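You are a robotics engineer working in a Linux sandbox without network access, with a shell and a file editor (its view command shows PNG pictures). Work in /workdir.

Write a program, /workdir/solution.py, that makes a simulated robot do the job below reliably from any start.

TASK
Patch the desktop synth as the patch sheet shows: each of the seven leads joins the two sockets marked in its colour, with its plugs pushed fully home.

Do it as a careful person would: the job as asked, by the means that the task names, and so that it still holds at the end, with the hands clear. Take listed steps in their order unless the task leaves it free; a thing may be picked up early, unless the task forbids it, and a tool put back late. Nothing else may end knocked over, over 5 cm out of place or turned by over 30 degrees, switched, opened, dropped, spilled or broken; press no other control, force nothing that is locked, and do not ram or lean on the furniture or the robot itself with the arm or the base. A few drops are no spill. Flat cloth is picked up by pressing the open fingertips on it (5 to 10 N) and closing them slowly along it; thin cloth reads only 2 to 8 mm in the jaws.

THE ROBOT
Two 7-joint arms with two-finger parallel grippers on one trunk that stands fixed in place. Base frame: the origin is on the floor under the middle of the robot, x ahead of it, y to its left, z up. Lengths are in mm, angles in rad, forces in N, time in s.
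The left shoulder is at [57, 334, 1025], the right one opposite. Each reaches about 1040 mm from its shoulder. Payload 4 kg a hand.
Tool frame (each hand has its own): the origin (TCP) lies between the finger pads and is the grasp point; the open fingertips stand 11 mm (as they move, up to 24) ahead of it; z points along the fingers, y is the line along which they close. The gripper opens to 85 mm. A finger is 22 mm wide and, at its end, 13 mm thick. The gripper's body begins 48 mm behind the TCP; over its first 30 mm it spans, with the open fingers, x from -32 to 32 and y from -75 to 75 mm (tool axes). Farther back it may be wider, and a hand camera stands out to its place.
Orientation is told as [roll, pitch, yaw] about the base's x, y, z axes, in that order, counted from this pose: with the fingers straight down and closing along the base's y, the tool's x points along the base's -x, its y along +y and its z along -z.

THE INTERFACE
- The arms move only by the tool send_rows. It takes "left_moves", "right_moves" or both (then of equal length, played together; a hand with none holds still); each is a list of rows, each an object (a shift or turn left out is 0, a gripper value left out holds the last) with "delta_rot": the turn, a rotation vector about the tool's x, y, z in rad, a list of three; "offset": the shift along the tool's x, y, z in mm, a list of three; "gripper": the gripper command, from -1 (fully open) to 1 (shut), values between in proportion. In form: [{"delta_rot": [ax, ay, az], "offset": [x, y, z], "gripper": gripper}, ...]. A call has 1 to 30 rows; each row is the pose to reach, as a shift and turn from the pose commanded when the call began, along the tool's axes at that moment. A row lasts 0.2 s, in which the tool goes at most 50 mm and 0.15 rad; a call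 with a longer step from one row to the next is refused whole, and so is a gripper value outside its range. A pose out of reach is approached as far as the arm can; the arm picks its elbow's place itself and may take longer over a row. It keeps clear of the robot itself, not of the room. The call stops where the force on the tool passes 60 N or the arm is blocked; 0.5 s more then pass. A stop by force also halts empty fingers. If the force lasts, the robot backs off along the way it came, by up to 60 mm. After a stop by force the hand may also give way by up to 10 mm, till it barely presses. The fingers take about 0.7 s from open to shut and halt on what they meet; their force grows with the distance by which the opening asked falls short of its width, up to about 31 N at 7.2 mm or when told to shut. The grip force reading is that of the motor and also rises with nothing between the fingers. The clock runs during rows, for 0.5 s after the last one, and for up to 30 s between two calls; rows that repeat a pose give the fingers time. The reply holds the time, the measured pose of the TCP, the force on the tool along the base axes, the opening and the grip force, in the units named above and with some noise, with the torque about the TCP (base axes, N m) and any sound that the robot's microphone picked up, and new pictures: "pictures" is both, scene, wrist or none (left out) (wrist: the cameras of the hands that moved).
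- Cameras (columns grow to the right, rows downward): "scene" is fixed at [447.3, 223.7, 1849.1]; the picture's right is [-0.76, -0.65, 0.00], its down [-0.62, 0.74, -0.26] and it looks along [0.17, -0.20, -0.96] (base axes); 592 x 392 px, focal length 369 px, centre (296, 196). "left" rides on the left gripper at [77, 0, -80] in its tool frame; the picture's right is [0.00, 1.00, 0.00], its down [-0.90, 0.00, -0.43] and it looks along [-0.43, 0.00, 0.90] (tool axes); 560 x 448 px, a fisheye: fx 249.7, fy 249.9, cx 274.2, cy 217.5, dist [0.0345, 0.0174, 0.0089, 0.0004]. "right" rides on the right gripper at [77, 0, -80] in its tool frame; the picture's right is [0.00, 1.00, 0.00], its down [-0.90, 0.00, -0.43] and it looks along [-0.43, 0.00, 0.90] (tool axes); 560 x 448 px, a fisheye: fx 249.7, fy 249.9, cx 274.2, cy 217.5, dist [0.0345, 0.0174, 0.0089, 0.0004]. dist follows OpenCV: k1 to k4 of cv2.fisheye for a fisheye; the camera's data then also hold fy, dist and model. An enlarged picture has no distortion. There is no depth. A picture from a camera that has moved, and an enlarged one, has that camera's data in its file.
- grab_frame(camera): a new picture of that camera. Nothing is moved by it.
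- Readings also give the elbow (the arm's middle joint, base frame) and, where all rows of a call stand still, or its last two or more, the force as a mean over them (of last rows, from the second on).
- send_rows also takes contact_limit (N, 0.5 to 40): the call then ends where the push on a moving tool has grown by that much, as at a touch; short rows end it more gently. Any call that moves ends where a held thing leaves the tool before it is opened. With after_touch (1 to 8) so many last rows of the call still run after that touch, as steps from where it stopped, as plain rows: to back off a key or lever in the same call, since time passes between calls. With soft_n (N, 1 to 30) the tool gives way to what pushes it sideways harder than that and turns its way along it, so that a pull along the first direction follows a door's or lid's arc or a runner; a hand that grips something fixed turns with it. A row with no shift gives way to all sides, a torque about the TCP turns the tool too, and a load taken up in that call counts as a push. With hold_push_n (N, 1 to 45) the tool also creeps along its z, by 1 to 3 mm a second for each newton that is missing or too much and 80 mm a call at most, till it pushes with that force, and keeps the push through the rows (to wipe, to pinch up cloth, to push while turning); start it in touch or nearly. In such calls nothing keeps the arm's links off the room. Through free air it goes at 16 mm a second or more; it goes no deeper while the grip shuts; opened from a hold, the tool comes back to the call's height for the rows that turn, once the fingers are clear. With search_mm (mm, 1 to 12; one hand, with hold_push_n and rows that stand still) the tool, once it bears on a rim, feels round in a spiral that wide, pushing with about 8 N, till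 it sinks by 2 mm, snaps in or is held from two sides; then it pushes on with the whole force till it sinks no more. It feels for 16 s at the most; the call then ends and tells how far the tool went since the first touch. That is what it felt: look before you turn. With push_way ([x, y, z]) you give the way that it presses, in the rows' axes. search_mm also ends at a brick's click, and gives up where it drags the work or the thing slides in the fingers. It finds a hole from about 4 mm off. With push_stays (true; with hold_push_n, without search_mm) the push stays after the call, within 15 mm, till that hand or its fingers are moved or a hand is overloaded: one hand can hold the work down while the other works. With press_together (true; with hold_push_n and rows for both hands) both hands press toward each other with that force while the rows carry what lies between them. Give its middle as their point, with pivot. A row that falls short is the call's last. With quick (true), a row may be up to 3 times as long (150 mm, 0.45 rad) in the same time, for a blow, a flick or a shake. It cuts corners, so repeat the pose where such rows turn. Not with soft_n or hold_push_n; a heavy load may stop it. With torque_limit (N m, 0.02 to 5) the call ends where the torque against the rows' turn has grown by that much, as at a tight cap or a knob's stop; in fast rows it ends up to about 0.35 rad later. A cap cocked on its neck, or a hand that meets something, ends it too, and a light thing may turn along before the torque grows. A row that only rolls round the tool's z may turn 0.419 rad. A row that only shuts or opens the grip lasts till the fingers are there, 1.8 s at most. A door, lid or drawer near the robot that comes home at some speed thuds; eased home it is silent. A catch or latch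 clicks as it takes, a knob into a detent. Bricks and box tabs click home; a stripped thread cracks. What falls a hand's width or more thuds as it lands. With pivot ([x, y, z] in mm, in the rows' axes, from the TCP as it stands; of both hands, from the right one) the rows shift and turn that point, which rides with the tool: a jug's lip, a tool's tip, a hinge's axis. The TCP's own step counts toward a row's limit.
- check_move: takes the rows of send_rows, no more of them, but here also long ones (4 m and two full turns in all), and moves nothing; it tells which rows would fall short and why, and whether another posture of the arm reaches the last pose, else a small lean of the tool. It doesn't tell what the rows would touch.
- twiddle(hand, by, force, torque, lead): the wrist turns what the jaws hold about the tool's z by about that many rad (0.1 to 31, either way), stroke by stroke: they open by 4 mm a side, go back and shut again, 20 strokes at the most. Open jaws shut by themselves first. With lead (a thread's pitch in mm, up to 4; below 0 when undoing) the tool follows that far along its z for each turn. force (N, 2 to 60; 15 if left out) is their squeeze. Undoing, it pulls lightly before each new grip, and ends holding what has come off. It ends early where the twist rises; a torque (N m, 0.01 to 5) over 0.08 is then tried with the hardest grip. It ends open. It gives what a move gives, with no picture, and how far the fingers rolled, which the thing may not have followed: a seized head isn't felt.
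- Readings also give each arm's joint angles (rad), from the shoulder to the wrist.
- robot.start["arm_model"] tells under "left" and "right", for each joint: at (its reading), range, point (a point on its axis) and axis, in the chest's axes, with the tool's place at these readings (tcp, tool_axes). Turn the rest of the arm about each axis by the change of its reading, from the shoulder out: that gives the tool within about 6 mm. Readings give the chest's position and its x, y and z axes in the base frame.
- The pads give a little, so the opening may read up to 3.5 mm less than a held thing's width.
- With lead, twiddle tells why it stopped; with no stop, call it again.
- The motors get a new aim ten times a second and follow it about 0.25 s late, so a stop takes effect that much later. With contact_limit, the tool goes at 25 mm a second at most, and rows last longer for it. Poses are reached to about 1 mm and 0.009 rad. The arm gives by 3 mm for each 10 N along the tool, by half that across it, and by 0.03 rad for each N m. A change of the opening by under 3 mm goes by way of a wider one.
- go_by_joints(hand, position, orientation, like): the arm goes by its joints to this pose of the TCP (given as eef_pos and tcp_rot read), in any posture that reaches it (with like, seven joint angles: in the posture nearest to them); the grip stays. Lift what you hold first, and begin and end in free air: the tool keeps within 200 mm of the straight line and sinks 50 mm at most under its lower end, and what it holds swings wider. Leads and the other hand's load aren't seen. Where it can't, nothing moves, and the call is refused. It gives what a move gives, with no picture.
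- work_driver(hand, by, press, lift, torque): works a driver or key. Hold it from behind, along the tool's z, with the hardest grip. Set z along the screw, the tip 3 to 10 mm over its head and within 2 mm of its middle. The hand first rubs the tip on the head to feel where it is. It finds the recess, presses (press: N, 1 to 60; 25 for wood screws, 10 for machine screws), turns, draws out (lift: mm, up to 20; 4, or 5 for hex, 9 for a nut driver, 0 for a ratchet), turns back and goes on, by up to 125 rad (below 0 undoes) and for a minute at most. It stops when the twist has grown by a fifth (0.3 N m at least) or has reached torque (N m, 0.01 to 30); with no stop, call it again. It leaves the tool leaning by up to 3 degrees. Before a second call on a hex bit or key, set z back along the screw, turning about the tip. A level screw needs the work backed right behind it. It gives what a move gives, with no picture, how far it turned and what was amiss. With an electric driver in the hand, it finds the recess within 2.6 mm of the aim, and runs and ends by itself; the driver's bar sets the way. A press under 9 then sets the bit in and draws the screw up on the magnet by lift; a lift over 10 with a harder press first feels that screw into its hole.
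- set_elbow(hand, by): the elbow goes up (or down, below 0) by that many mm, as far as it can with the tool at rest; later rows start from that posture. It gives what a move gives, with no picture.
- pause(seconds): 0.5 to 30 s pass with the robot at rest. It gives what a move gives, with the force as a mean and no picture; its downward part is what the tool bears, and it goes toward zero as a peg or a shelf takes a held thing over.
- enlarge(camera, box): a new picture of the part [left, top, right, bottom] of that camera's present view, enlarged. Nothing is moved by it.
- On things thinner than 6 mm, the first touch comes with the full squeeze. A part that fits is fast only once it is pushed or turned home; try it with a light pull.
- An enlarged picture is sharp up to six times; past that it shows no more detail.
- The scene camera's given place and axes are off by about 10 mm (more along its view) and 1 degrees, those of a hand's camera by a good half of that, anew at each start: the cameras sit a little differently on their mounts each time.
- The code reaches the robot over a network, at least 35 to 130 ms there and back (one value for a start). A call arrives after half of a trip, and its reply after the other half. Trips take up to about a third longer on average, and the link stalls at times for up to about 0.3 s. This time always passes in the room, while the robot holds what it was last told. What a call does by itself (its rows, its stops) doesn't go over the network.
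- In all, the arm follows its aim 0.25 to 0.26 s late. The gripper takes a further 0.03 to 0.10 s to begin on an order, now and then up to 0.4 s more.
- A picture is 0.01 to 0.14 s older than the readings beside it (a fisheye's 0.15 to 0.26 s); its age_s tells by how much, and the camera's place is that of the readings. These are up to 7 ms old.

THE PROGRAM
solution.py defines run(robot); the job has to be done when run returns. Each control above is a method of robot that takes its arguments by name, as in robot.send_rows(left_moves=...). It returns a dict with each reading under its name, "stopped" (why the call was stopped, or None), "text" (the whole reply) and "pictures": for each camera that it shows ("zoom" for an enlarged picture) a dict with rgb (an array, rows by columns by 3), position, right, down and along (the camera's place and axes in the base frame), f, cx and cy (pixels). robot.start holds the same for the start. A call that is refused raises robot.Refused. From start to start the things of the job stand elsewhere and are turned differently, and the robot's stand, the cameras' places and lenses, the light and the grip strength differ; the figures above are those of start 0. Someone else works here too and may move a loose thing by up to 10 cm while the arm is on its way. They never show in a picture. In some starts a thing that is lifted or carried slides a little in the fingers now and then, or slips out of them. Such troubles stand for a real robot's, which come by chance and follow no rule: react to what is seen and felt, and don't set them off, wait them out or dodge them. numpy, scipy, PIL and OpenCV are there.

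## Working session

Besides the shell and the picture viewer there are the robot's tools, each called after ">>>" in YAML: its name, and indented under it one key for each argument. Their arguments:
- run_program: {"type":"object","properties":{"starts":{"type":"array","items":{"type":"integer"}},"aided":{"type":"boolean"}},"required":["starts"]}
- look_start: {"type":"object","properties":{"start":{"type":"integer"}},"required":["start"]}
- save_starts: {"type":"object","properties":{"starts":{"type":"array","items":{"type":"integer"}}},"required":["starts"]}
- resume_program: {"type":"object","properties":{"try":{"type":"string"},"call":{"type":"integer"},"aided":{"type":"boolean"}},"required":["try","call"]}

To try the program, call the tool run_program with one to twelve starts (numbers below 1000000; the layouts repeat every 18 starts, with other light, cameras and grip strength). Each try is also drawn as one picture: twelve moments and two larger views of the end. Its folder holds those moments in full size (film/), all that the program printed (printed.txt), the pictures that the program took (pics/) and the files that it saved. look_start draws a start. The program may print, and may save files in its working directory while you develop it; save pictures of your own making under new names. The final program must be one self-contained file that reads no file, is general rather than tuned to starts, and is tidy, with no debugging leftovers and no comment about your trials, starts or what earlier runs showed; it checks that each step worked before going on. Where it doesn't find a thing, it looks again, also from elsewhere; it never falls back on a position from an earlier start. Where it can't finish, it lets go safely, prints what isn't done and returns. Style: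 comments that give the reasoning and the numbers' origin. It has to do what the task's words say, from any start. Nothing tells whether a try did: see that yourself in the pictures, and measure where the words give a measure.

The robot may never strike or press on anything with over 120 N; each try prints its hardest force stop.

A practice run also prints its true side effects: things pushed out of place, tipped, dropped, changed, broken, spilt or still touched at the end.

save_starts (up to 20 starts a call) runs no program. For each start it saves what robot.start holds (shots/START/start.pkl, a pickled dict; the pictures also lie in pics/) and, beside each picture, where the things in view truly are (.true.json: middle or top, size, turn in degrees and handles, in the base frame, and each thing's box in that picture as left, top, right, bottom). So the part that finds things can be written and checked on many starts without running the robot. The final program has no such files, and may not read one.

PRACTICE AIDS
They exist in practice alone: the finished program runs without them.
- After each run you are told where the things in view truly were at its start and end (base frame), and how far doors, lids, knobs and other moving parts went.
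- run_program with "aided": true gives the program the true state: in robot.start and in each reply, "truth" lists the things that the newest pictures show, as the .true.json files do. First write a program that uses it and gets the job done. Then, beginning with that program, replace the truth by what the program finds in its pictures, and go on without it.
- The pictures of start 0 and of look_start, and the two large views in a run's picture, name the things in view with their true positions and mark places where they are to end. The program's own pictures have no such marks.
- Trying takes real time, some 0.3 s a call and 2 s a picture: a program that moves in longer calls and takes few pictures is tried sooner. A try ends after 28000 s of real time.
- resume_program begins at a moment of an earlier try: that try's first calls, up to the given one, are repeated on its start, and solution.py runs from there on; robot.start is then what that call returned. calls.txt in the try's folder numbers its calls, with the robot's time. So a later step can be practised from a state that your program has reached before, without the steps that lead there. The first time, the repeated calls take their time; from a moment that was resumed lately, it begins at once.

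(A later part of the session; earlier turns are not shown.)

```bash
cd /workdir; cat dev/p7_hand.py
```

```text
# --------------------------------------------------------------------------- taking leads

# The closed pads reach from 14 mm behind the TCP to 23.5 mm ahead of it and are 22 mm wide.
PAD_CORNER = np.array([11.0, 0.0, 23.5])
PAD_AT = np.array([0.0, 0.0, 15.0])        # where an upright plug's axis crosses the pads
PAD_ON = -28.0                             # that place on the plug: the fingertips end 15 mm above the socket
PICK_HEIGHT = 25.0                         # TCP over the desk: the fingertips stay 1.5 mm clear of it
BARREL_WIDTHS = (12.0, 15.3)               # readings with nothing but a barrel in the jaws
HANG_HEIGHT = 170.0                        # shoulder of a dangling plug over the desk: the fingers that
#                                            take it stay above the loops of the leads that are plugged in
HANG_HEADING = {"left": -75.0, "right": 75.0}     # a hand that dangles a lead points its tail across the desk
CARRY_HEIGHT = 110.0                       # shoulder over the sockets: the pin passes over the other plugs
LANE = -103.0                              # the free strip in front of the synth, from the grid's middle


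class Handler(Survey):
    """Plugs lie with their pins toward the robot, and no grasp on the desk holds them so that they can
    be stood upright over the synth. So one hand lifts a lead, the other takes the plug that dangles,
    and the first lets go and takes its own plug anew as it dangles."""

    def __init__(self, robot):
        super().__init__(robot)
        self.held = {}                     # hand: its plug in the tool frame; score 0 marks a doubtful hold
        self.tried = []                    # places where a grasp on the desk has been tried

    # ---- what the hands hold

    def has_barrel(self, h):
        return BARREL_WIDTHS[0] < self.opening(h) < BARREL_WIDTHS[1]

    def close_on(self, h, plug):
        self.grip(h, 0)
        if not self.has_barrel(h):
            raise Trouble(f"the {h} jaws closed to {self.opening(h)} mm, not on a barrel")
        p, R = self.poses[h]
        local = plug.moved(R.T, -R.T @ p)
        self.held[h] = Plug(local.at * [1, 0, 1], local.way * [1, 0, 1], 1.0)     # the pads centre it

    def let_go(self, h, opening):
        self.grip(h, opening)
        self.held.pop(h, None)

    def check_holds(self, colour):
        """The opening tells whether a plug has slid on to its thin end or out of the jaws."""
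        for h in list(self.held):
            if not 1.0 < self.opening(h) < 25:
                log('LOST', h)
                self.lying[colour] = [Plug(np.r_[self.poses[h][0][:2], self.room.desk], UP)]
                del self.held[h]
            elif not self.has_barrel(h):
                self.held[h].score = 0.0

    def pitch(self, h):
        """Degrees between the fingers and the held plug; 90 or -90 as picked from the desk."""
        return np.degrees(np.arctan2(*self.held[h].way[[0, 2]]))

    def well_held(self, h):
        """At a usable angle, with 10 mm of barrel between the pads and the fingertips behind the collar."""
        if h not in self.held or not self.held[h].score:
            return False
        plug = self.held[h]
        gripped = np.all(abs(plug.point(np.arange(BARREL, COLLAR))) < PAD_CORNER + [0, 5, 0], 1).sum()
        return 24 < self.pitch(h) < 54 and gripped >= 10 and (PAD_CORNER - plug.at) @ plug.way < COLLAR

    def plug_in_hand(self, h):
        p, R = self.poses[h]
        return self.held[h].moved(R, p)

    def holding(self, h, at, heading, tilt=0.0):
        """The pose that puts the held plug's shoulder at `at`, upright or with its tail tilted ahead."""
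        R = tool_axes(self.pitch(h) - tilt, heading)
        return at - R @ self.held[h].at, R

    def in_lane(self, y, height):
        x0, y0, _, yaw = self.room.synth
        return np.array([x0 + LANE - np.clip(y - y0, -190, 190) * np.tan(yaw), y, self.room.desk + height])

    def back_off(self, h, distance):
        p, R = self.poses[h]
        self.shift(h, p - distance * R[:, 2], speed=70)

    # ---- picking a lead up

    def crowding(self, view, plug):
        """How much of other leads, or of its own cable, lies where the fingers would close."""
        s, t = np.meshgrid(np.arange(-33, -6, 1.5), np.r_[-32:-9:1.5, 10:33:1.5])
        places = plug.point(s) + t[..., None] * np.cross(UP, plug.way) - 4 * UP
        taken = view.sample(sum(colour_map(view, colour) for colour in COLOURS), places)
        return float(np.mean(taken * np.where(abs(t) < 20, 1.5, 0.6)))

    def pick_pose(self, plug, roll):
        tail = np.degrees(np.arctan2(-plug.way[1], -plug.way[0]))
        return np.r_[plug.point(MIDDLE)[:2], self.room.desk + PICK_HEIGHT], tool_axes(0, tail, roll)

    def best_grasp(self, view, plugs):
        options = []
        for plug, h, roll in itertools.product(plugs, HANDS, (0, 180)):
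            p, R = self.pick_pose(plug, roll)
            cost, q = self.posture(h, p + 120 * UP, R, other=(), stay=0.01)
            if cost < UNFIT:
                low = self.arms[h].track(q[None], p, R)[-1]
                twist = 1 + plug.way @ level(np.radians(HANG_HEADING[h]))      # the turn that is still to come
                parts = (cost, self.burden(h, low, (), hand_gap=-12)[0], 25 * self.crowding(view, plug),
                         3 * (1 - plug.score), roll / 400, 0.3 * twist ** 2,
                         max(0, -SIDE[h] * (p[1] - self.room.synth[1])) / 150,
                         3 * sum(np.linalg.norm(p - place) < 15 for place in self.tried))
                log('   grasp', P3(p), h, roll, P3(parts, 2))
                options.append((sum(parts), len(options), h, plug, roll, q))
        if not options or min(options)[0] >= UNFIT:
            raise Trouble("no plug of the lead can be grasped where it lies")
        return min(options)[2:]

    def see_lying(self, colour):
        """A fresh look at a lead on the desk; if it is not where it was last seen, the desk is searched."""
        y0 = self.room.synth[1]
        spots = [("right", 600, y0 - 100), ("left", 600, y0 + 130), ("left", 670, y0 + 380),
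                 ("right", 670, max(y0 - 350, self.room.walls[0] + 190)), ("left", 700, y0 + 620)]
        last = self.lying[colour][0].at[1] if self.lying.get(colour) else y0
        spots.sort(key=lambda spot: abs(spot[2] - last))
        for spot in [None] + spots:
            if spot:
                self.lying[colour] = []
                self.scan(*spot, [colour])
            if self.lying.get(colour):
                middle = np.mean([plug.point(-30) for plug in self.lying[colour]], axis=0)
                h = "left" if middle[1] > y0 - 20 else "right"
                self.rest(OTHER[h])
                self.open_wide(h)
                aim = np.maximum(middle, [-np.inf, self.room.walls[0] + 130, -np.inf])     # room for the wrist
                if self.view_from(h, aim, 300, (5, 15), (20, 35, 50), above=0.25):
                    view = self.look(h, corners(middle, 115, 115, 0))
                    self.lying[colour] = self.plugs_on_desk(view, colour)
                    if self.lying[colour]:
                        return view
        raise Trouble(f"the {colour} lead was not found")

    def pick(self, colour):
        """Take one plug from the desk, from straight above, and lift it."""
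        view = self.see_lying(colour)
        h, chosen, roll, q = self.best_grasp(view, self.lying[colour])
        p, R = self.pick_pose(chosen, roll)
        self.tried.append(p)
        self.rest(OTHER[h])
        self.grip(h, 36)                   # narrow enough to pass the plug that lies 44 mm beside it
        self.jump(h, p + 120 * UP, R, q)
        view = self.look(h, corners(chosen.point(-25), 65, 65, 0))
        near = [plug for plug in self.plugs_on_desk(view, colour) if abs(plug.way @ chosen.way) > 0.9
                and np.linalg.norm(plug.point(MIDDLE) - chosen.point(MIDDLE)) < 20]
        if not near:
            raise Trouble(f"the {colour} plug is no longer where it was")
        plug = near[0]
        p, R = self.pick_pose(plug.pointed(plug.way * np.sign(plug.way @ chosen.way)), roll)
        self.place(h, p + 22 * UP, R)
        self.shift(h, p, R, contact_limit=8)
        try:
            if self.poses[h][0][2] > p[2] + 5:
                raise Trouble(f"the {h} fingers met something beside the {colour} plug")
            self.close_on(h, plug)
        except Trouble:
            self.grip(h, 36)
            self.thread({h: (p + 120 * UP, R)})
            raise
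        self.thread({h: (p + 120 * UP, R)})

    # ---- from hand to hand

    def lean_pose(self, h, p, lean, heading):
        """A pose with the held plug's tail toward the heading, whichever way round it was picked."""
        return p, tool_axes(lean, heading, 180 * (self.pitch(h) < 0))

    # The cable leaves the held plug's tail and droops. How far out and how far down
    # the free plug then hangs was measured in pictures.

    def lift_pose(self, h, y):
        """A pose, with the wrist clear of the wall, in which the lead hangs just free of the desk at y."""
        heading = HANG_HEADING[h]
        return self.lean_pose(h, self.in_lane(y, 350) - 78 * level(np.radians(heading)), 10, heading)

    def hang_pose(self, h):
        """The pose from which the free plug dangles over the lane, in front of the robot's middle."""
        heading = HANG_HEADING[h]
        spot = self.in_lane(0, HANG_HEIGHT) - 89 * level(np.radians(heading))
        if abs(self.pitch(h)) > 65:
            return self.lean_pose(h, spot + 250 * UP, 30, heading)
        return self.holding(h, spot + 195 * UP, heading, tilt=25)

    def over_synth(self, h):
        x, y, _ = self.room.to_synth(self.plug_in_hand(h).at)
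        return x > SYNTH_BOX[0] - 10 and abs(y) < SYNTH_BOX[2] + 10

    def swing_to(self, h, p, R):
        """Straight, if the elbow allows it: that keeps a hanging lead the calmest."""
        if self.swivel_for(h, (p, R)) < 12:
            self.travel({h: (p, R)}, speed=100)
        else:
            self.jump(h, p, R)

    def bring_to_lane(self, h):
        """Raise the lead till it hangs free before it is carried along the desk."""
        here, R = self.poses[h]
        stop = np.clip(here[1] - SIDE[h] * 40, self.room.walls[0] + 240, 520)
        if self.over_synth(h):
            self.thread({h: (np.r_[here[:2] - 70 * R[:2, 2], self.room.desk + 340], R)})
            self.thread({h: self.hang_pose(h)})
            return
        if SIDE[h] * stop > 40 and here[2] < self.room.desk + 180:
            self.swing_to(h, *self.lift_pose(h, stop))
        self.swing_to(h, *self.hang_pose(h))

    def see_hanging(self, h, colour, guess, margin, plane=None):
        """The dangling plug and the line of sight to it. One picture hardly tells the lean toward the
        camera, so the `plane` in which a picture from the side showed the plug is used too."""
        view = self.look(h, guess.box(margin))
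        origin = guess.point(MIDDLE)
        normal = unit((origin - view.at) * [1, 1, 0])
        ways = [turn(angle * normal) @ -UP for angle in np.radians([-24, -12, 0, 12, 24])]
        found = find_plugs(view, colour, origin, normal, ways, depths=np.linspace(-1, 1, 7) * 1.3 * margin,
                           allowed=lambda places: np.linalg.norm(places - origin, axis=1) < 2.2 * margin + 20)[:3]
        if plane is not None:              # where the colour is drowned by the background, the edges still show
            found.append(Plug(guess.at, guess.way, 0.55))
        fits = []
        for plug in found:
            fit = fit_plug(view, plug, lambda at, way: way[:2] / 0.1)
            if plane is not None:
                way = np.cross(plane, across(view.at, fit.at, fit.way)[0])
                fit = fit_plug(view, fit.pointed(way * -np.sign(way[2])),
                               lambda at, way: np.r_[way[:2] / 0.1, way @ plane / 0.008])
            fits.append(fit)
        log('  hanging', h, [(P3(f.point(PAD_ON)), P3(f.way), round(float(p.score), 2), round(float(f.score), 2)) for p, f in zip(found, fits)], truth(self, colour))
        fits = [fit for plug, fit in zip(found, fits) if plug.score + fit.score > 1.15]
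        if not fits:
            return None, None
        matches = pattern_scores(view, colour, np.array([fit.point(MIDDLE) for fit in fits]),
                                 np.array([fit.way for fit in fits]))
        fit = fits[np.argmax([fit.score for fit in fits] + 0.5 * matches)]
        return fit, unit(fit.point(PAD_ON) - view.at)

    def watch_hanging(self, h, colour, lean, attempt):
        """Watch from above and from the outer side, with the wood behind the plug, till it hangs still."""
        guess = Plug(self.in_lane(0, HANG_HEIGHT), -UP)
        heading = self.heading(h, guess.at, 22)
        back, aside, above, margin = ((55, 125, 175, 55), (85, 115, 190, 75), (70, 105, 120, 90))[attempt % 3]
        self.jump(h, guess.point(PAD_ON) + turn(np.radians(heading) * UP) @ [-back, SIDE[h] * aside, above],
                  tool_axes(lean, heading))
        last = None
        for pause in (1.0, 0.7, 1.2, 1.7, 2.2, 2.7):
            self.wait(pause)
            plug, sight = self.see_hanging(h, colour, last or guess, 30 if last else margin)
            if not plug and not last:
                return None, None
            if plug and last:
                plane = unit(np.cross(sight, plug.way))
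                if abs((plug.point([TIP, RELIEF]) - last.point([TIP, RELIEF])) @ plane).max() < 1.5:
                    return plug, plane
            last = plug
        raise Trouble(f"the dangling {colour} plug does not keep still")

    def see_settled(self, h, colour, plug, plane, tolerance):
        """The dangling plug, once it is where it was expected or has come to rest elsewhere."""
        last = plug
        for pause in (0, 1.3, 1.7, 2.1):
            if pause:
                self.wait(pause)
            seen, sight = self.see_hanging(h, colour, last, 25, plane)
            if seen:                       # its distance is too rough a measure to tell whether it swings
                if (np.linalg.norm(seen.point(PAD_ON) - plug.point(PAD_ON)) < tolerance
                        or pause and np.linalg.norm(np.cross(seen.point(PAD_ON) - last.point(PAD_ON), sight)) < 1.7):
                    return seen, sight
                last = seen
            elif pause and last is plug:
                return None, None
        raise Trouble(f"the dangling {colour} plug does not keep still")

    def take(self, h, colour, lean, heading, plug, plane):
        """Grasp the dangling plug with leaning fingers, the camera below them. They come in along
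        their own line, so that they do not brush the cable."""
        ahead = level(np.radians(heading))
        self.travel({h: (plug.point(PAD_ON) - 90 * ahead + 95 * UP, tool_axes(lean, heading))}, opening=56)
        seen, sight = self.see_settled(h, colour, plug, plane, 7)
        # This picture and the one from the side give the distance better than the plug's size in it does.
        farther = (plug.point(PAD_ON) - seen.point(PAD_ON)) @ plane / (sight @ plane) if seen else np.inf
        log('  stereo', round(farther, 1))
        if abs(farther) > 12:
            raise Trouble(f"two pictures of the dangling {colour} plug disagree")
        plug, more = seen.moved(np.eye(3), farther * sight), 0
        # The cable keeps some of its bend. Where that bows toward the hand, the pin points ahead,
        # and the hand has to lean farther or its body would push the cable away.
        bow = np.degrees(np.arcsin(np.clip(plug.way @ ahead, -0.2, 0.2)))
        slant = np.arcsin(plug.way @ np.cross(UP, ahead))      # the pads set it straight from up to 0.15 rad
        roll = turn((slant - np.clip(slant, -0.15, 0.15)) * ahead)
        for _ in range(3):
            R = roll @ tool_axes(min(lean + more + max(0.4 * bow, 0), 48) + bow, heading)
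            self.travel({h: (plug.point(PAD_ON) - R @ PAD_AT, R)}, speed=70)
            # From between the fingers the plug looks about 2 mm farther off than it is.
            expected = plug.moved(np.eye(3), 2 * ahead)
            seen, _ = self.see_settled(h, colour, expected, plane, 3.5)
            moved = seen.point(PAD_ON) - expected.point(PAD_ON) if seen else np.zeros(3)
            log('  moved', P3(moved @ turn(np.radians(heading) * UP)), 'bow', round(bow))
            if abs(moved[2]) > max(4.5, abs(moved @ ahead)):   # it has slid in the other hand
                plug = plug.moved(np.eye(3), moved[2] * UP)
            elif abs(moved @ ahead) < 7:
                return self.close_on(h, plug.moved(np.eye(3), moved * (np.linalg.norm(moved) > 3.5)))
            else:
                more += 5
                self.back_off(h, 30)
        raise Trouble(f"the dangling {colour} plug moves away from the {h} hand")

    def take_dangling(self, colour, leans, attempt):
        (holder,) = self.held
        h = OTHER[holder]
        if np.linalg.norm(self.poses[holder][0] - self.hang_pose(holder)[0]) > 30:
            self.rest(h)
            self.bring_to_lane(holder)
        self.open_wide(h)
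        for k in range(3):
            plug, plane = self.watch_hanging(h, colour, leans[h], attempt + k)
            if plug:
                break
        else:
            self.check_holds(colour)
            self.put_down(colour)
            raise Trouble(f"no {colour} plug was seen dangling")
        try:
            self.take(h, colour, leans[h], self.heading(h, self.in_lane(0, 0), (22, 38, 8)[attempt % 3]), plug, plane)
        except Trouble:
            self.grip(h, 56)
            self.back_off(h, 70)
            raise

    def carry(self, y):
        """Both hands, each with a plug, side by side over the lane."""
        goals = {h: self.holding(h, self.in_lane(y + SIDE[h] * 62, PANEL_HEIGHT + CARRY_HEIGHT + 30),
                                 self.heading(h, self.in_lane(y, 0), 22)) for h in HANDS}
        (self.thread if any(map(self.over_synth, HANDS)) else self.travel)(goals)

    def release_to_dangle(self, h):
        """Bring the plug to where it will hang from the other hand, so that it swings little, and open."""
        if any(map(self.over_synth, HANDS)):
            self.carry(np.mean([self.poses[k][0][1] for k in HANDS]))
        heading = self.heading(h, self.in_lane(0, 0), 25)
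        p, R = self.lean_pose(h, self.in_lane(0, HANG_HEIGHT + 45) - 15 * level(np.radians(heading)), 35, heading)
        self.travel({h: (p - 18 * R[:, 2], R), OTHER[h]: self.hang_pose(OTHER[h])}, speed=90)
        self.let_go(h, 85)
        self.back_off(h, 60)

    def bring_aside(self, h, colour):
        """Carry a lead to over the desk beside the synth, or in front of it if one plug is in."""
        self.rest(OTHER[h])
        if colour in self.seated.values():
            here, R = self.poses[h]
            self.thread({h: (self.in_lane(here[1], here[2] - self.room.desk), R)})
        else:
            self.bring_to_lane(h)
            p, R = self.lift_pose(h, max(self.room.synth[1] + SIDE[h] * 290, self.room.walls[0] + 240))
            self.swing_to(h, p, R)
            self.travel({h: (np.array([p[0] + 90, p[1], self.room.desk + 100]), R)}, speed=80)

    def put_down(self, colour):
        """Lay down the lead that is in the hands; if they cannot carry it aside, where they are."""
        try:
            if len(self.held) == 2:
                self.release_to_dangle(max(HANDS, key=lambda h: abs(self.pitch(h))))
            for h in self.held:
                self.bring_aside(h, colour)
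        except Trouble as trouble:
            print(f"The {colour} lead is put down where it is: {trouble}")
        for h in list(self.held):
            low = np.r_[self.poses[h][0][:2], self.room.desk + PICK_HEIGHT + 3]
            self.shift(h, low, contact_limit=4)
            self.lying[colour] = [Plug(low, UP)]
            self.let_go(h, 40)
            self.shift(h, self.poses[h][0] - 120 * self.poses[h][1][:, 2], contact_limit=6)
```

```bash
cd /workdir; cat dev/p8_job.py dev/p9_run.py
```

```text
# --------------------------------------------------------------------------- plugging in

ENTRY_DEPTH = 13.0                         # the pin slides in that far before the contact spring holds it up
HOME = 2.5                                 # mm over the socket up to which a picture counts a plug as home
PLAY = 24.0                                # an opening that frees a barrel but fits between its neighbours
# Places (ahead, aside) at which the pin is tried. The funnel takes a pin that is 3 mm off. What is least
# sure is the pin's distance from the camera, and the closing pads tend to nudge the plug ahead.
TOUCHES = ((-1, 0), (-4, 0), (2.5, 0), (-7, 0), (5.5, 0), (-1, 3), (-1, -3), (-10, 0), (8.5, 0))
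# Pushes as (mm by which the grasp is raised, N that end them). The contact spring gives at 13 N;
# more is needed where the hand has to bend cables aside. A weak grip slides from 20 N on.
PUSHES = ((0, 25), (7, 28), (8, 34))
YIELD = np.array([0.5, 0.5, 0.85])         # mm that the arm gives for each newton, sideways and upward
# Balls (x, y, z, radius; tool frame) on the closed hand that come nearest to the panel:
# knuckles, finger joints, outer links and camera.
UNDERSIDE = np.array([[12, 14, -25, 8], [12, -14, -25, 8], [6, 33, -26, 10], [6, -33, -26, 10],
                      [6, 44, -45, 10], [6, -44, -45, 10], [77, 0, -88, 24]], float)
TAIL_HEIGHT = 8 - RELIEF                   # a plugged plug, with its cable bent over its tail


class Patcher(Handler):
    """Plugs the leads in, one plug after the other, and puts right what went wrong on the way."""

    def __init__(self, robot):
        super().__init__(robot)
        self.proud = set()                 # sockets whose plug is in, but not known to be home
        self.snapped = set()               # sockets whose plug has been heard to snap in

    # ---- planning

    def sockets_of(self, colour):
        """Each hand serves the socket on its side, unless the other one is left with the last plug."""
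        sockets = sorted(self.patch[colour], key=lambda k: -self.sockets()[k][1])
        if any(k in self.seated and list(self.held) == [h] for h, k in zip(HANDS, sockets)):
            sockets.reverse()
        return dict(zip(HANDS, sockets))

    def in_the_way(self, k, others, lean, heading):
        """By how many mm the plugs in the other sockets would hold a hand up at socket k."""
        sockets = self.sockets()
        balls = sockets[k] - PAD_ON * UP + (UNDERSIDE[:, :3] - PAD_AT) @ tool_axes(lean, heading).T
        tails, radii = sockets[list(others)] + TAIL_HEIGHT * UP, UNDERSIDE[:, 3]
        apart = np.maximum(np.linalg.norm((balls - tails[:, None])[..., :2], axis=-1) - radii, 0)
        return np.sum(np.maximum(tails[:, 2:] - balls[:, 2] + radii, 0) * np.exp(-(apart / 8) ** 2))

    def stance(self, h, k, leans):
        """(cost, lean, heading) of the best way for a hand to hold a plug in a socket."""
        socket, options = self.sockets()[k], []
        for lean, inward in itertools.product(leans, (5, 10, 15, 22, 30, 40)):
            heading = self.heading(h, socket, inward)
            R = tool_axes(lean, heading)
            p = socket - PAD_ON * UP - R @ PAD_AT
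            cost = max(self.posture(h, p + shift, R, other=(), stay=0)[0] for shift in (
                12 * R[:, 2], [8, -SIDE[h] * 5, CARRY_HEIGHT], -100 * R[:, 2]))      # in, above and drawn back
            cost += 0.03 * self.in_the_way(k, set(self.seated) - {k}, lean, heading)
            options.append((cost + 0.04 * lean + ((-SIDE[h] * heading - 40) / 28) ** 2, lean, heading))
        return min(options)

    def plan_socket(self, h, k):
        """(lean, heading) for a socket. Steep fingers clear the plugs in front best, but with less than
        38 degrees the gripper's body touches a dangling plug's cable; far sockets need more lean."""
        cost, lean, heading = self.stance(h, k, [self.pitch(h)] if self.well_held(h) else (38, 41, 44, 47, 50))
        if cost < UNFIT:
            return lean, heading
        if not self.well_held(h):
            raise Trouble(f"the {h} hand cannot reach the socket at {self.sockets()[k].round()}")
        self.held[h].score = 0.0           # not with the plug held at this angle
        return self.plan_socket(h, k)

    def lead_order(self):
        """The sheet leaves the order free. Leads are taken before other loops droop over them,
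        and as few plugs as may be stand in the hands' way."""
        places, costs = self.sockets(), {}
        plans = {k: self.plan_socket(h, k) for colour in COLOURS for h, k in self.sockets_of(colour).items()}
        for early, late in itertools.permutations(COLOURS, 2):
            lying = [plug.at for plug in self.lying.get(late, [])]
            gap = min([np.linalg.norm(at - places[j]) for at in lying for j in self.patch[early]], default=np.inf)
            costs[early, late] = (5.0 * any(abs(self.room.to_synth(at)[1]) < SYNTH_BOX[2] for at in lying)
                                  + 3 * np.clip((220 - gap) / 80, 0, 1)
                                  + sum(0.1 * self.in_the_way(k, self.patch[early], *plans[k]) for k in self.patch[late]))
        return min(itertools.permutations(COLOURS),
                   key=lambda order: sum(costs[pair] for pair in itertools.combinations(order, 2)))

    # ---- looking

    def measure_in_hand(self, h, colour, view):
        """The plug may have slid between the pads. Along its axis that shows clearly; toward the camera
        only a large slide does, and its pitch is left as it was seen from two sides."""
        p, R = view.tool_pose()
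        old = self.held[h]
        frame = np.array([old.way, np.cross([0, 1, 0], old.way), [0, 1, 0]])
        slides = np.array(list(itertools.product(np.arange(-14, 14.1), np.arange(-9, 9.1, 1.5), [0])))
        scores = pattern_scores(view, colour, (old.point(MIDDLE) + slides @ frame) @ R.T + p,
                                np.tile(R @ old.way, (len(slides), 1)))
        slid = old.moved(np.eye(3), slides[np.argmax(scores - np.sum((slides / [40, 20, 1]) ** 2, 1))] @ frame)
        fits = []
        for start, spread in ((old, 0.15), (slid, 1.5)):
            def prior(at, way):
                return np.r_[frame @ ((at - p) @ R - start.at * [1, 0, 1]) / [3, spread, 1], (way @ R - old.way) / 0.005]
            fit = fit_plug(view, start.moved(R, p), prior, lambda points: behind_fingers(view.at, (p, R), points))
            fits.append(fit.moved(R.T, -R.T @ p))
        log('  in hand', h, P3(old.at), round(self.pitch(h)), '->', [(P3(frame @ (k.at - old.at)), round(float(k.score), 2)) for k in fits], truth(self, colour))
        fit = fits[int(fits[1].score > fits[0].score + 0.2 and np.linalg.norm(fits[1].at - old.at) > 3)]
        if fit.score > 0.5:
            self.held[h] = Plug(fit.at, old.way, old.score)

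    def socket_offset(self, view, socket):
        """Where this picture has the nearby rings, against the survey; None if neither they nor
        the plugs around them are where they should be."""
        sockets = self.sockets()
        near = [k for k in range(16) if np.linalg.norm(sockets[k] - socket) < 95]
        free = [k for k in near if k not in self.seated]
        offsets = [view.on_level(uv, socket[2]) - sockets[free[i]] for i, uv in ring_pixels(view, sockets[free]).items()]
        plugs = [pattern_scores(view, self.seated[k], sockets[[k]] - MIDDLE * UP, -UP[None])[0]
                 for k in near if k in self.seated]
        log('  rings', [P3(o[:2]) for o in offsets], P3(plugs + [0], 2))
        if offsets:
            return np.median(offsets, axis=0)
        return np.zeros(3) if max(plugs, default=0) > 0.7 else None

    def standing_height(self, view, colour, socket, expected=0.0):
        """How far a plug's shoulder stands over this socket; None if no plug is seen upright there."""
        tries = np.array(list(itertools.product((-1, 0, 1), (-1, 0, 1), np.arange(-4, 28, 0.5))))
        scores = pattern_scores(view, colour, socket + tries - MIDDLE * UP, np.tile(-UP, (len(tries), 1)))
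        fits = [fit_plug(view, Plug(socket + start, -UP),
                         lambda at, way: np.r_[(at - socket)[:2] / 0.4, way[:2] / 0.005],
                         lambda points: points[..., 2] < socket[2] + 1)
                for start in (expected * UP, tries[scores > scores.max() - 0.02].mean(0))]
        log('  standing', colour, round(float(scores.max()), 2), P3(tries[scores > scores.max() - 0.02].mean(0)), [(P3(f.at - socket), round(float(f.score), 2)) for f in fits], truth(self, colour))
        fit = fits[int(fits[1].score > fits[0].score + 0.08)]
        return fit.at[2] - socket[2] if fit.score > 0.5 and scores.max() > 0.25 else None

    # ---- one plug

    def depth(self, h, socket):
        return socket[2] - self.plug_in_hand(h).point(TIP)[2]

    def sink(self, h, distance, step, limit):
        """Straight down in short rows, till the force stops it."""
        down = self.poses[h][1].T @ -UP
        rows = [{"offset": (k * down).tolist()} for k in np.linspace(0, distance, int(abs(distance) / step) + 2)[1:]]
        return self.note(self.robot.send_rows(**{h + "_moves": rows}, contact_limit=limit))

    def enter(self, h, aim, heading):
        """Find the hole by light touches."""
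        p, R = self.holding(h, aim + (TIP + 5) * UP, heading)
        if self.shift(h, p, R, contact_limit=8)["stopped"]:
            p[2] = self.poses[h][0][2] + 5
        for ahead, aside in TOUCHES:
            spot = p + turn(np.radians(heading) * UP) @ [ahead, aside, 0]
            if not self.has_barrel(h) or self.depth(h, aim) < -20:
                break
            if np.linalg.norm((self.poses[h][0] - spot)[:2]) > 0.8:
                self.place(h, spot, R)
            self.sink(h, ENTRY_DEPTH - self.depth(h, aim), 2.5, 7)
            log('  entered', ahead, aside, P3(self.plug_in_hand(h).at - aim), P3(self.force(h)))
            if self.depth(h, aim) > 7 and self.has_barrel(h):
                return True
            self.shift(h, spot, speed=40)
        return False

    def nudge(self, h, shifts):
        """Rows as shifts from the commanded pose, so that the arm's load is kept."""
        rows = [{"offset": (shift @ self.poses[h][1]).tolist()} for shift in shifts]
        return self.note(self.robot.send_rows(**{h + "_moves": rows}))

    def push(self, h, socket, limit):
        """Push till the plug snaps in; returns how far over the socket it was felt to end. A side load of
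        a few newtons jams the pin, and the arm drifts as it is loaded, so each short step gives way to the
        side force. Cables that lean on the hand falsify that force; so a plug that sticks is wiggled too."""
        snaps = self.heard["snap"]
        for _ in range(18):
            force, last = self.force(h), self.heard["snap"] > snaps
            step = np.clip(YIELD * force, -2, 2) * [1, 1, 0] - (2 if last else 4) * UP
            wiggles = [2.5 * level(k * np.pi / 3) for k in range(6 * (force[2] > 16 and not last))]
            stopped = self.nudge(h, [step + wiggle for wiggle in wiggles] + [step, step])["stopped"]
            log('   step', P3(self.plug_in_hand(h).at - socket), P3(self.force(h)))
            if last or stopped or self.force(h)[2] > limit or self.depth(h, socket) > TIP + 6:
                break
        felt = max(TIP - self.depth(h, socket), 0)
        self.nudge(h, [YIELD * self.force(h) * share for share in (0.5, 1, 1)])      # take the load off
        return felt

    def note_socket(self, k, colour=None, home=False):
        """What stands in a socket now."""
        self.proud.discard(k)
        if colour is None:
            self.seated.pop(k, None)
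            self.snapped.discard(k)
        else:
            self.seated[k] = colour
            (self.snapped if home else self.proud).add(k)

    def grasp_standing(self, h, k, shoulder, R, higher=0):
        plug = Plug(shoulder, -UP)
        self.place(h, plug.point(PAD_ON - higher) - R @ PAD_AT, R, contact_limit=12)
        try:
            self.close_on(h, plug)
        except Trouble:
            if self.opening(h) < 1.0:
                self.note_socket(k)
            self.grip(h, PLAY)
            raise

    def press_home(self, h, colour, k, socket, lean, heading):
        """Push the plug home and let go. If it is held askew, or the fingers come to rest on its neighbours,
        they take it anew, higher up, as it stands in the socket. A plug snaps only once."""
        snaps, height = self.heard["snap"], 0
        for attempt, (higher, limit) in enumerate(PUSHES):
            if attempt:
                self.grasp_standing(h, k, socket + height * UP, tool_axes(lean, heading), higher)
            felt = self.push(h, socket, limit)
            log('  pushed', h, colour, round(felt, 1), P3(self.force(h)), 'snap', self.heard["snap"] > snaps, 'pitch', round(self.pitch(h)), 'heading', round(heading))
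            if felt > TIP - ENTRY_DEPTH + 2 and k not in self.seated:      # the pin is not in after all
                return
            self.let_go(h, PLAY)
            self.note_socket(k, colour, self.heard["snap"] > snaps or k in self.snapped and felt < HOME)
            if k not in self.proud:
                return
            seen = self.standing_height(self.look(h, Plug(socket, -UP).box(14)), colour, socket, felt)
            height = np.clip(felt if seen is None else seen, felt - 2, max(felt, TIP - ENTRY_DEPTH - 2))

    def lift_out(self, h, colour, k, heading):
        """Straight up: the spring lets go at 15 N, and the synth's weight holds it down."""
        socket, pops = self.sockets()[k], self.heard["pop"]
        if self.depth(h, socket) > -3:
            self.sink(h, -self.depth(h, socket) - 30, 3.0, 40)
        self.heard["pop"] = pops           # only pops that were not meant are counted
        if self.depth(h, socket) > -3:
            self.note_socket(k, colour)
            self.let_go(h, PLAY)
            raise Trouble(f"the {colour} plug does not come out of its socket")
        self.note_socket(k)
        self.thread({h: self.holding(h, socket + CARRY_HEIGHT * UP, heading)})

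    def insert(self, h, colour, k, lean, heading):
        socket = self.sockets()[k]
        view = self.look(h, np.vstack([self.plug_in_hand(h).box(12), corners(socket, 40, 70, 0)]))
        offset = self.socket_offset(view, socket)
        if (offset is None or np.linalg.norm(offset) > 3.5) and self.follow_synth(h):
            raise Trouble("the synth has moved")
        aim = socket if offset is None else socket + offset
        self.measure_in_hand(h, colour, view)
        if not self.well_held(h):
            raise Trouble(f"the {colour} plug has slid in the {h} jaws")
        if self.enter(h, aim, heading):
            self.press_home(h, colour, k, aim, lean, heading)
        if k not in self.seated:
            self.held[h].score = 0.0
            self.lift_out(h, colour, k, heading)
            self.follow_synth(h)
            raise Trouble(f"the {colour} plug did not go into its socket")
        self.leave(h)

    def stance_anew(self, k, hands, attempt):
        """(hand, lean, heading) to take a plug that stands in a socket; another one at each attempt."""
        options = sorted((*self.stance(h, k, leans), h) for h in hands for leans in ((28, 32), (38, 44, 50)))
        options = [(h, lean, heading) for cost, lean, heading, h in options if cost < UNFIT]
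        if not options:
            raise Trouble(f"no free hand reaches the socket at {self.sockets()[k].round()}")
        return options[attempt % len(options)]

    def reach_standing(self, h, colour, k, lean, heading, higher=0):
        """Grasp a plug that stands in a socket."""
        socket, R = self.sockets()[k], tool_axes(lean, heading)
        p = socket + (higher - PAD_ON) * UP - R @ PAD_AT
        if OTHER[h] not in self.held:
            self.rest(OTHER[h])
        if self.among_cables(h):
            self.leave(h)
        self.grip(h, PLAY + 4)
        self.jump(h, p - 150 * R[:, 2] + 20 * UP, R)
        self.thread({h: (p - 45 * R[:, 2], R)})
        height = self.standing_height(self.look(h, Plug(socket, -UP).box(16)), colour, socket) or 0.0
        self.grasp_standing(h, k, socket + np.clip(height, 0, TIP - ENTRY_DEPTH) * UP, R, higher)

    def press_again(self, colour, k, attempt):
        """If that does not bring the plug home, something is under it: it is drawn, to be set in anew."""
        h, lean, heading = self.stance_anew(k, HANDS, attempt)
        self.reach_standing(h, colour, k, lean, heading, PUSHES[1][0])
        self.press_home(h, colour, k, self.sockets()[k], lean, heading)
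        if k in self.proud:
            self.reach_standing(h, colour, k, lean, heading)
            self.lift_out(h, colour, k, heading)

    # ---- one lead

    def beside(self, h, socket, heading):
        """Where a hand waits with its plug while the other one works at `socket`: the hands need
        115 mm between them, and the cable reaches that far."""
        return self.holding(h, socket + [-15, SIDE[h] * 118, CARRY_HEIGHT], heading)

    def plug_in(self, colour, hands, sockets, plans):
        """Plug the next plug in; with two to go, the hand that waits is the one nearer the robot's middle."""
        spots = {h: self.sockets()[k] for h, k in sockets.items()}
        h = hands[0] if len(hands) == 1 else HANDS[int(spots["left"][1] + spots["right"][1] > 0)]
        goals = {h: self.holding(h, spots[h] + CARRY_HEIGHT * UP, plans[h][1])}
        if len(hands) == 1:
            self.rest(OTHER[h])
        else:
            goals[OTHER[h]] = self.beside(OTHER[h], spots[h], plans[OTHER[h]][1])
            if not all(map(self.over_synth, HANDS)):
                self.carry(0.8 * np.mean([p[1] for p, _ in goals.values()]))
        self.swivel_for(h, goals[h], self.holding(h, spots[h], plans[h][1]))
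        self.thread(goals)
        self.insert(h, colour, sockets[h], *plans[h])

    def unplug(self, colour, k, plans, attempt):
        """The lead's other plug was lost or is badly held; this one is drawn to get at it again."""
        for other in self.held:
            self.thread({other: self.beside(other, self.sockets()[k], plans[other][1])})
        h, lean, heading = self.stance_anew(k, [h for h in HANDS if h not in self.held], attempt)
        self.reach_standing(h, colour, k, lean, heading)
        self.lift_out(h, colour, k, heading)

    def next_step(self, colour, attempt):
        """Take whatever step the lead's present state calls for."""
        for h in HANDS:
            if h not in self.held and self.among_cables(h):
                self.leave(h)
        if not self.held:
            self.check_synth()
        sockets = self.sockets_of(colour)
        to_go = [h for h in HANDS if sockets[h] not in self.seated]
        plans = {h: self.plan_socket(h, sockets[h]) for h in to_go}
        unready = [h for h in to_go if not self.well_held(h)]
        if not to_go:
            self.press_again(colour, min(self.proud & set(sockets.values())), attempt)
        elif not unready:
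            self.plug_in(colour, to_go, sockets, plans)
        elif len(to_go) == 1:
            self.unplug(colour, sockets[OTHER[to_go[0]]], plans, attempt)
        elif not self.held:
            self.pick(colour)
        elif len(self.held) == 1:
            self.take_dangling(colour, {h: plans[h][0] for h in HANDS}, attempt)
        else:
            self.release_to_dangle(max(unready, key=lambda h: abs(self.pitch(h))))

    def is_patched(self, colour):
        return sum(there == colour and k not in self.proud for k, there in self.seated.items()) == 2

    def patch_lead(self, colour):
        """Go on till both plugs are home, or leave the lead for a later round."""
        log('LEAD', colour, self.sockets_of(colour), 't', self.state['time'])
        self.tried, troubles = [], 0
        for _ in range(40):
            self.check_holds(colour)
            if self.is_patched(colour) or troubles > 8:
                break
            try:
                self.next_step(colour, troubles)
            except (Trouble, self.robot.Refused) as trouble:
                troubles += 1
                print(f"{colour} lead: {trouble}")
                log('TROUBLE', colour, str(trouble)[:110], 't', self.state['time'])
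                self.wait(0.8)             # jaws that have lost their plug take that long to shut
        self.put_down(colour)

    # ---- the whole patch

    def inspect(self):
        """Look at the plugs from up to four sides, and note those that stand proud or are gone.
        Unless a plug has been heard to pop, it takes two pictures to outweigh its snap."""
        doubts, proud, gone = set(self.seated), [], []
        self.check_synth()
        for h, aside, inward in (("left", 70, (0, 15)), ("right", -70, (0, 15)),
                                 ("left", -50, (35, 25)), ("right", 50, (35, 25))):
            if not doubts:
                break
            self.rest(OTHER[h])
            self.open_wide(h)
            if self.view_from(h, self.room.synth[:3] + [0, aside, 20], 290, (20, 28), inward):
                view = self.look(h, corners(self.room.synth[:3] + 25 * UP, 40, 165, 25))
                for k in sorted(doubts):
                    height = self.standing_height(view, self.seated[k], self.sockets()[k])
                    if height is not None:
                        (doubts.discard if height < HOME else proud.append)(k)
                    elif ring_pixels(view, self.sockets()[[k]]):
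                        gone.append(k)
        log('INSPECT doubts', doubts, 'proud', proud, 'gone', gone, self.heard)
        needed = 1 if self.heard["pop"] else 2
        for k in doubts:
            if proud.count(k) >= needed:
                self.proud.add(k)
            elif gone.count(k) >= needed:
                self.note_socket(k)

    def open_leads(self):
        return [colour for colour in COLOURS if not self.is_patched(colour)]

    def patch_all(self):
        order = self.lead_order()
        log('ORDER', order)
        for _ in range(3):
            for colour in order:
                if not self.is_patched(colour):
                    self.patch_lead(colour)
            self.inspect()
            if not self.open_leads():
                break


def run(robot):
    patcher = Patcher(robot)
    try:
        patcher.survey()
        patcher.patch_all()
    except (Trouble, robot.Refused) as trouble:
        print(f"Stopped: {trouble}")
    for h in HANDS:
        try:
            patcher.rest(h)
        except (Trouble, robot.Refused) as trouble:
            print(f"The {h} hand did not get to its rest: {trouble}")
    if patcher.open_leads():
        print("Not done: these leads are not patched:", ", ".join(patcher.open_leads()))
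    else:
        print("All seven leads are patched.")
```

```bash
cd /workdir; cat dev/seg.sh; dev/seg.sh 016_start183 white 2 260; ls runs/016_start183; cat dev/e8.py dev/dbg.py
```

```text
#!/bin/bash
# seg.sh RUN colour [nth trouble]  : log from LEAD colour to its first TROUBLE/RESULT
awk -v c="$2" -v n="${3:-1}" '$0 ~ "^LEAD "c {f=1} f{print} (f && ($0 ~ "^TROUBLE" || $0 ~ "^RESULT")){k++; if(k>=n)exit}' runs/$1/log.txt | sed 's/ q\[[^]]*\] e\[[^]]*\]//g; s/np.float64//g; s/send_rows/rows/; s/go_by_joints/joints/' | grep -v -E "enlarge|pause|   grasp" | cut -c1-${4:-200}
LEAD white {'left': 2, 'right': 12} t 397.1
#206 rows t=398.5  | r [668.7, -104.3, 959.3] F[0.6, -0.6, -0.3] w85.1
#207 joints t=401.8  | r [651.3, -91.9, 1000.7] F[-0.1, -0.1, -0.7] w85.1
  synth check right 0.61 12 [0.171, -0.333, 0.0, 0.001] 0.4
#209 joints t=404.7  | r [646.4, -338.8, 962.9] F[0.5, -0.2, -0.3] w85.1
#211 rows t=406.8  | r [646.4, -338.7, 962.9] F[-0.3, 0.2, -0.3] w36.6
#212 joints t=408.3  | r [637.6, -358.9, 885.0] F[0.1, 0.1, -0.2] w36.6
#214 rows t=411.1  | r [638.0, -359.0, 785.8] F[0.3, -0.6, 0.3] w36.6
#215 rows t=411.9  | r [637.0, -356.1, 788.4] F[0.9, 0.5, -0.5] w36.6
#216 rows t=413.6 {'contact_limit': 8} | r [638.8, -357.4, 774.3] F[-0.4, 0.3, 0.5] w36.6 stopped in row 1 (right hand): the force on the tool changed by as much as was asked; the commanded pose now lies on the row's line, as far along as the tool got
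#217 rows t=414.4  | r [637.9, -356.6, 775.2] F[-0.6, -0.2, -0.5] w36.6
#218 rows t=419.4 {'contact_limit': 5} | r [636.3, -355.8, 885.1] F[-0.5, 0.1, 1.3] w36.6
TROUBLE white the right fingers met something beside the white plug t 419.4
#220 rows t=422.0  | r [636.2, -356.0, 884.8] F[-0.1, 0.7, 0.7] w85.2
#221 joints t=423.9  | r [658.9, -100.8, 1001.5] F[0.5, 0.8, 0.0] w85.2
  synth check right 0.61 12 [0.431, 0.548, 0.0, 0.003] 1.1
#223 joints t=426.9  | r [643.1, -338.3, 962.9] F[-0.5, -0.6, 0.2] w85.2
#225 rows t=429.6  | r [643.0, -339.9, 962.8] F[0.1, 0.2, -0.3] w35.9
#226 joints t=432.5  | r [629.3, -322.1, 885.6] F[-0.1, -0.3, -0.3] w35.9
#228 rows t=435.4  | r [629.8, -322.4, 784.3] F[0.0, -0.3, 0.0] w35.9
#229 rows t=436.7 {'contact_limit': 8} | r [629.6, -323.7, 764.9] F[-0.7, -0.7, -0.7] w35.9
#230 rows t=437.9  | r [630.1, -323.4, 765.6] F[0.2, 0.4, 0.8] w13.4
#231 rows t=443.3 {'contact_limit': 5} | r [629.6, -322.2, 887.3] F[0.1, 0.4, -0.6] w13.4
#232 rows t=447.9  | r [594.9, -355.2, 1090.2] F[0.7, -0.7, -0.5] w13.4
#233 rows t=451.3  | r [579.8, -86.6, 1159.5] F[-0.3, 0.8, 0.6] w13.4
#234 rows t=452.7  | l [479.9, 243.0, 1060.1] F[-0.5, -0.1, 0.2] w85.4
#235 joints t=456.3  | l [645.4, 136.4, 1128.1] F[-0.7, 0.5, -0.2] w85.4
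  hanging left [([693.6, 88.7, 1029.4], [-0.133, -0.086, -0.987], 0.74, 0.4), ([825.4, -49.0, 827.4], [0.001, -0.017, -1.0], 0.45, 0.21), ([696.5, 62.5, 904.6], [0.378, -0.137, -0.915], 0.45, 0.53)] T[624, -5, 1018]/7 T[581, -84, 1142]/65
#238 joints t=461.0  | l [646.0, 118.5, 1058.3] F[0.0, 0.2, 0.8] w85.4
  hanging left [([738.6, -121.1, 526.0], [0.29, 0.355, -0.888], 0.59, 0.58), ([474.4, 208.1, 825.6], [0.0, 0.0, -1.0], 0.45, 0.0), ([700.1, 75.4, 986.5], [-0.197, -0.151, -0.969], 0.44, 0.48)] T[624, -5, 1018]/7 T[581, -84, 1142]/65
  hanging left [([749.1, -143.2, 496.1], [0.178, -0.04, -0.983], 0.47, 0.39), ([815.2, -195.6, 383.0], [0.223, 0.178, -0.958], 0.44, 0.35), ([820.2, -164.5, 407.5], [-0.214, -0.338, -0.916], 0.36, 0.3)] T[624, -5, 1018]/7 T[581, -84, 1142]/65
  hanging left [([737.3, -119.1, 530.0], [0.293, 0.358, -0.887], 0.59, 0.52), ([723.4, 27.8, 847.9], [0.487, 0.004, -0.873], 0.51, 0.53), ([476.8, 208.2, 830.9], [-0.0, -0.0, -1.0], 0.45, 0.0)] T[624, -5, 1018]/7 T[581, -84, 1142]/65
#245 joints t=471.9  | l [671.2, 118.2, 1113.7] F[0.6, 0.1, -0.4] w85.4
  hanging left [([754.8, -54.5, 810.4], [0.28, 0.01, -0.96], 0.76, 0.42), ([726.3, -229.7, 423.7], [0.178, 0.384, -0.906], 0.6, 0.44), ([670.5, 33.6, 957.2], [0.347, -0.149, -0.926], 0.48, 0.35)] T[624, -5, 1018]/7 T[581, -84, 1142]/65
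  hanging left [([771.6, -74.0, 775.1], [0.229, 0.307, -0.924], 0.61, 0.43), ([729.8, -85.0, 869.7], [0.265, 0.213, -0.94], 0.59, 0.39), ([880.3, -190.5, 488.3], [0.258, 0.53, -0.808], 0.53, 0.48)] T[624, -5, 1018]/7 T[581, -84, 1142]/65
  hanging left [([758.8, -63.5, 802.7], [0.271, 0.025, -0.962], 0.76, 0.46), ([726.6, -231.0, 421.6], [0.175, 0.387, -0.905], 0.6, 0.44), ([656.7, 76.4, 1000.7], [0.328, -0.281, -0.902], 0.47, 0.39)] T[624, -5, 1018]/7 T[581, -84, 1142]/65
  hanging left [([766.3, -69.0, 782.9], [0.378, 0.328, -0.866], 0.61, 0.58), ([726.5, -78.6, 875.6], [0.37, 0.203, -0.906], 0.61, 0.63), ([812.8, -17.8, 873.7], [-0.022, -0.027, -0.999], 0.53, 0.24)] T[624, -5, 1018]/7 T[581, -84, 1142]/65
  hanging left [([772.3, -75.3, 773.1], [0.228, 0.309, -0.923], 0.61, 0.43), ([810.5, -88.3, 813.6], [0.007, 0.048, -0.999], 0.58, 0.45), ([876.2, -184.5, 497.4], [0.268, 0.44, -0.857], 0.52, 0.47)] T[624, -5, 1018]/7 T[581, -84, 1142]/65
  hanging left [([752.5, -50.3, 815.3], [0.258, 0.032, -0.966], 0.75, 0.49), ([725.7, -227.7, 427.0], [0.178, 0.379, -0.908], 0.6, 0.42), ([652.6, 85.0, 1009.5], [0.345, -0.439, -0.83], 0.47, 0.53)] T[624, -5, 1018]/7 T[581, -84, 1142]/65
TROUBLE white the dangling white plug does not keep still t 493.1
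calls.pkl
calls.txt
film.png
log.txt
printed.txt
solution.py
class Abort(Exception): pass
_log0 = log; _cnt = [0]
def log(*a):
    _log0(*a)
    if a and a[0] == 'TROUBLE':
        _cnt[0] += 1
        if _cnt[0] >= MAXT: raise Abort('too many troubles')
MAXT = 10
_run = run; _survey = Patcher.survey; _b = []
def _s(b):
    _b.append(b); _survey(b)
    log('synth', b.room.synth.round(3).tolist(), round(b.misfit, 2), 'wall', b.room.walls[0], b.patch)
    log('mounts', [(m.error.round(2).tolist(), m.cast.round(3).tolist()) for m in b.mounts.values()])
    log('lying', {c: len(p) for c, p in b.lying.items()})
Patcher.survey = _s
def run(robot):
    global print
    spy = Spy(robot); t0 = _tm.time(); say = print
    print = lambda *a, **k: say(*a, **k) if k else _log0('PRINT', *a) if ' lead: ' not in a[0] else 0
    try: _run(spy)
    except Exception: log(_tb.format_exc())
    b = _b[0]
    log('END', b.proud, b.open_leads(), 'REAL', round(_tm.time() - t0), 'sim', b.state['time'])
    spy.enlarge(camera='scene', box=[150, 60, 450, 300])
    _pk.dump(spy.calls, open('calls.pkl', 'wb'))
    say('open', b.open_leads(), 'troubles', _cnt[0], 'sim', b.state['time'])


# ======================= dev only =======================
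import pickle as _pk, time as _tm, traceback as _tb
np.set_printoptions(suppress=True, linewidth=220, precision=1)
_LOG = open('log.txt', 'w')
def log(*a):
    print(*a, file=_LOG); _LOG.flush()
class Spy:
    def __init__(s, robot):
        s.r = robot; s.start = robot.start; s.Refused = robot.Refused; s.n = 0; s.calls = []; s.truth = []
    def __getattr__(s, name):
        f = getattr(s.r, name)
        def call(**kw):
            s.n += 1
            try: r = f(**kw)
            except s.Refused as e:
                log('#%d %s REFUSED %s' % (s.n, name, e)); raise
            if 'truth' in r: s.truth = r['truth']
            s.calls.append((s.n, name, kw, {k: v for k, v in r.items() if k != 'pictures'}))
            hs = [h for h in HANDS if h + '_moves' in kw or kw.get('hand') == h]
            opt = {k: v for k, v in kw.items() if not k.endswith('_moves') and k not in ('position', 'orientation', 'like', 'hand')}
            line = '#%d %s t=%s %s' % (s.n, name, r.get('time', ''), opt or '')
            for h in hs:
                if h + '_eef_pos' in r:
                    line += ' | %s %s F%s w%s q%s e%s' % (h[0], r[h + '_eef_pos'], r[h + '_wrist_force'], r[h + '_width'], [round(a, 2) for a in r[h + '_joint angles']], [int(a) for a in r[h + '_elbow']])
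            known = ('time', 'left', 'right', 'chest')
            extra = [l for l in r.get('text', '').split('\n') if not l.startswith(known) and name not in ('enlarge', 'grab_frame')]
            if name == 'check_move': extra = [r['text']]
            log(line, *extra)
            return r
        return call
def P3(v, n=1): return np.round(np.asarray(v, float), n if np.abs(v).max() > 1.5 else 3).tolist()
def truth(b, colour):
    return ' '.join('T%s/%s' % ([int(k) for k in t['centre']], t.get('tilt')) for t in b.robot.truth if t['name'] == colour + ' synth plug')
```

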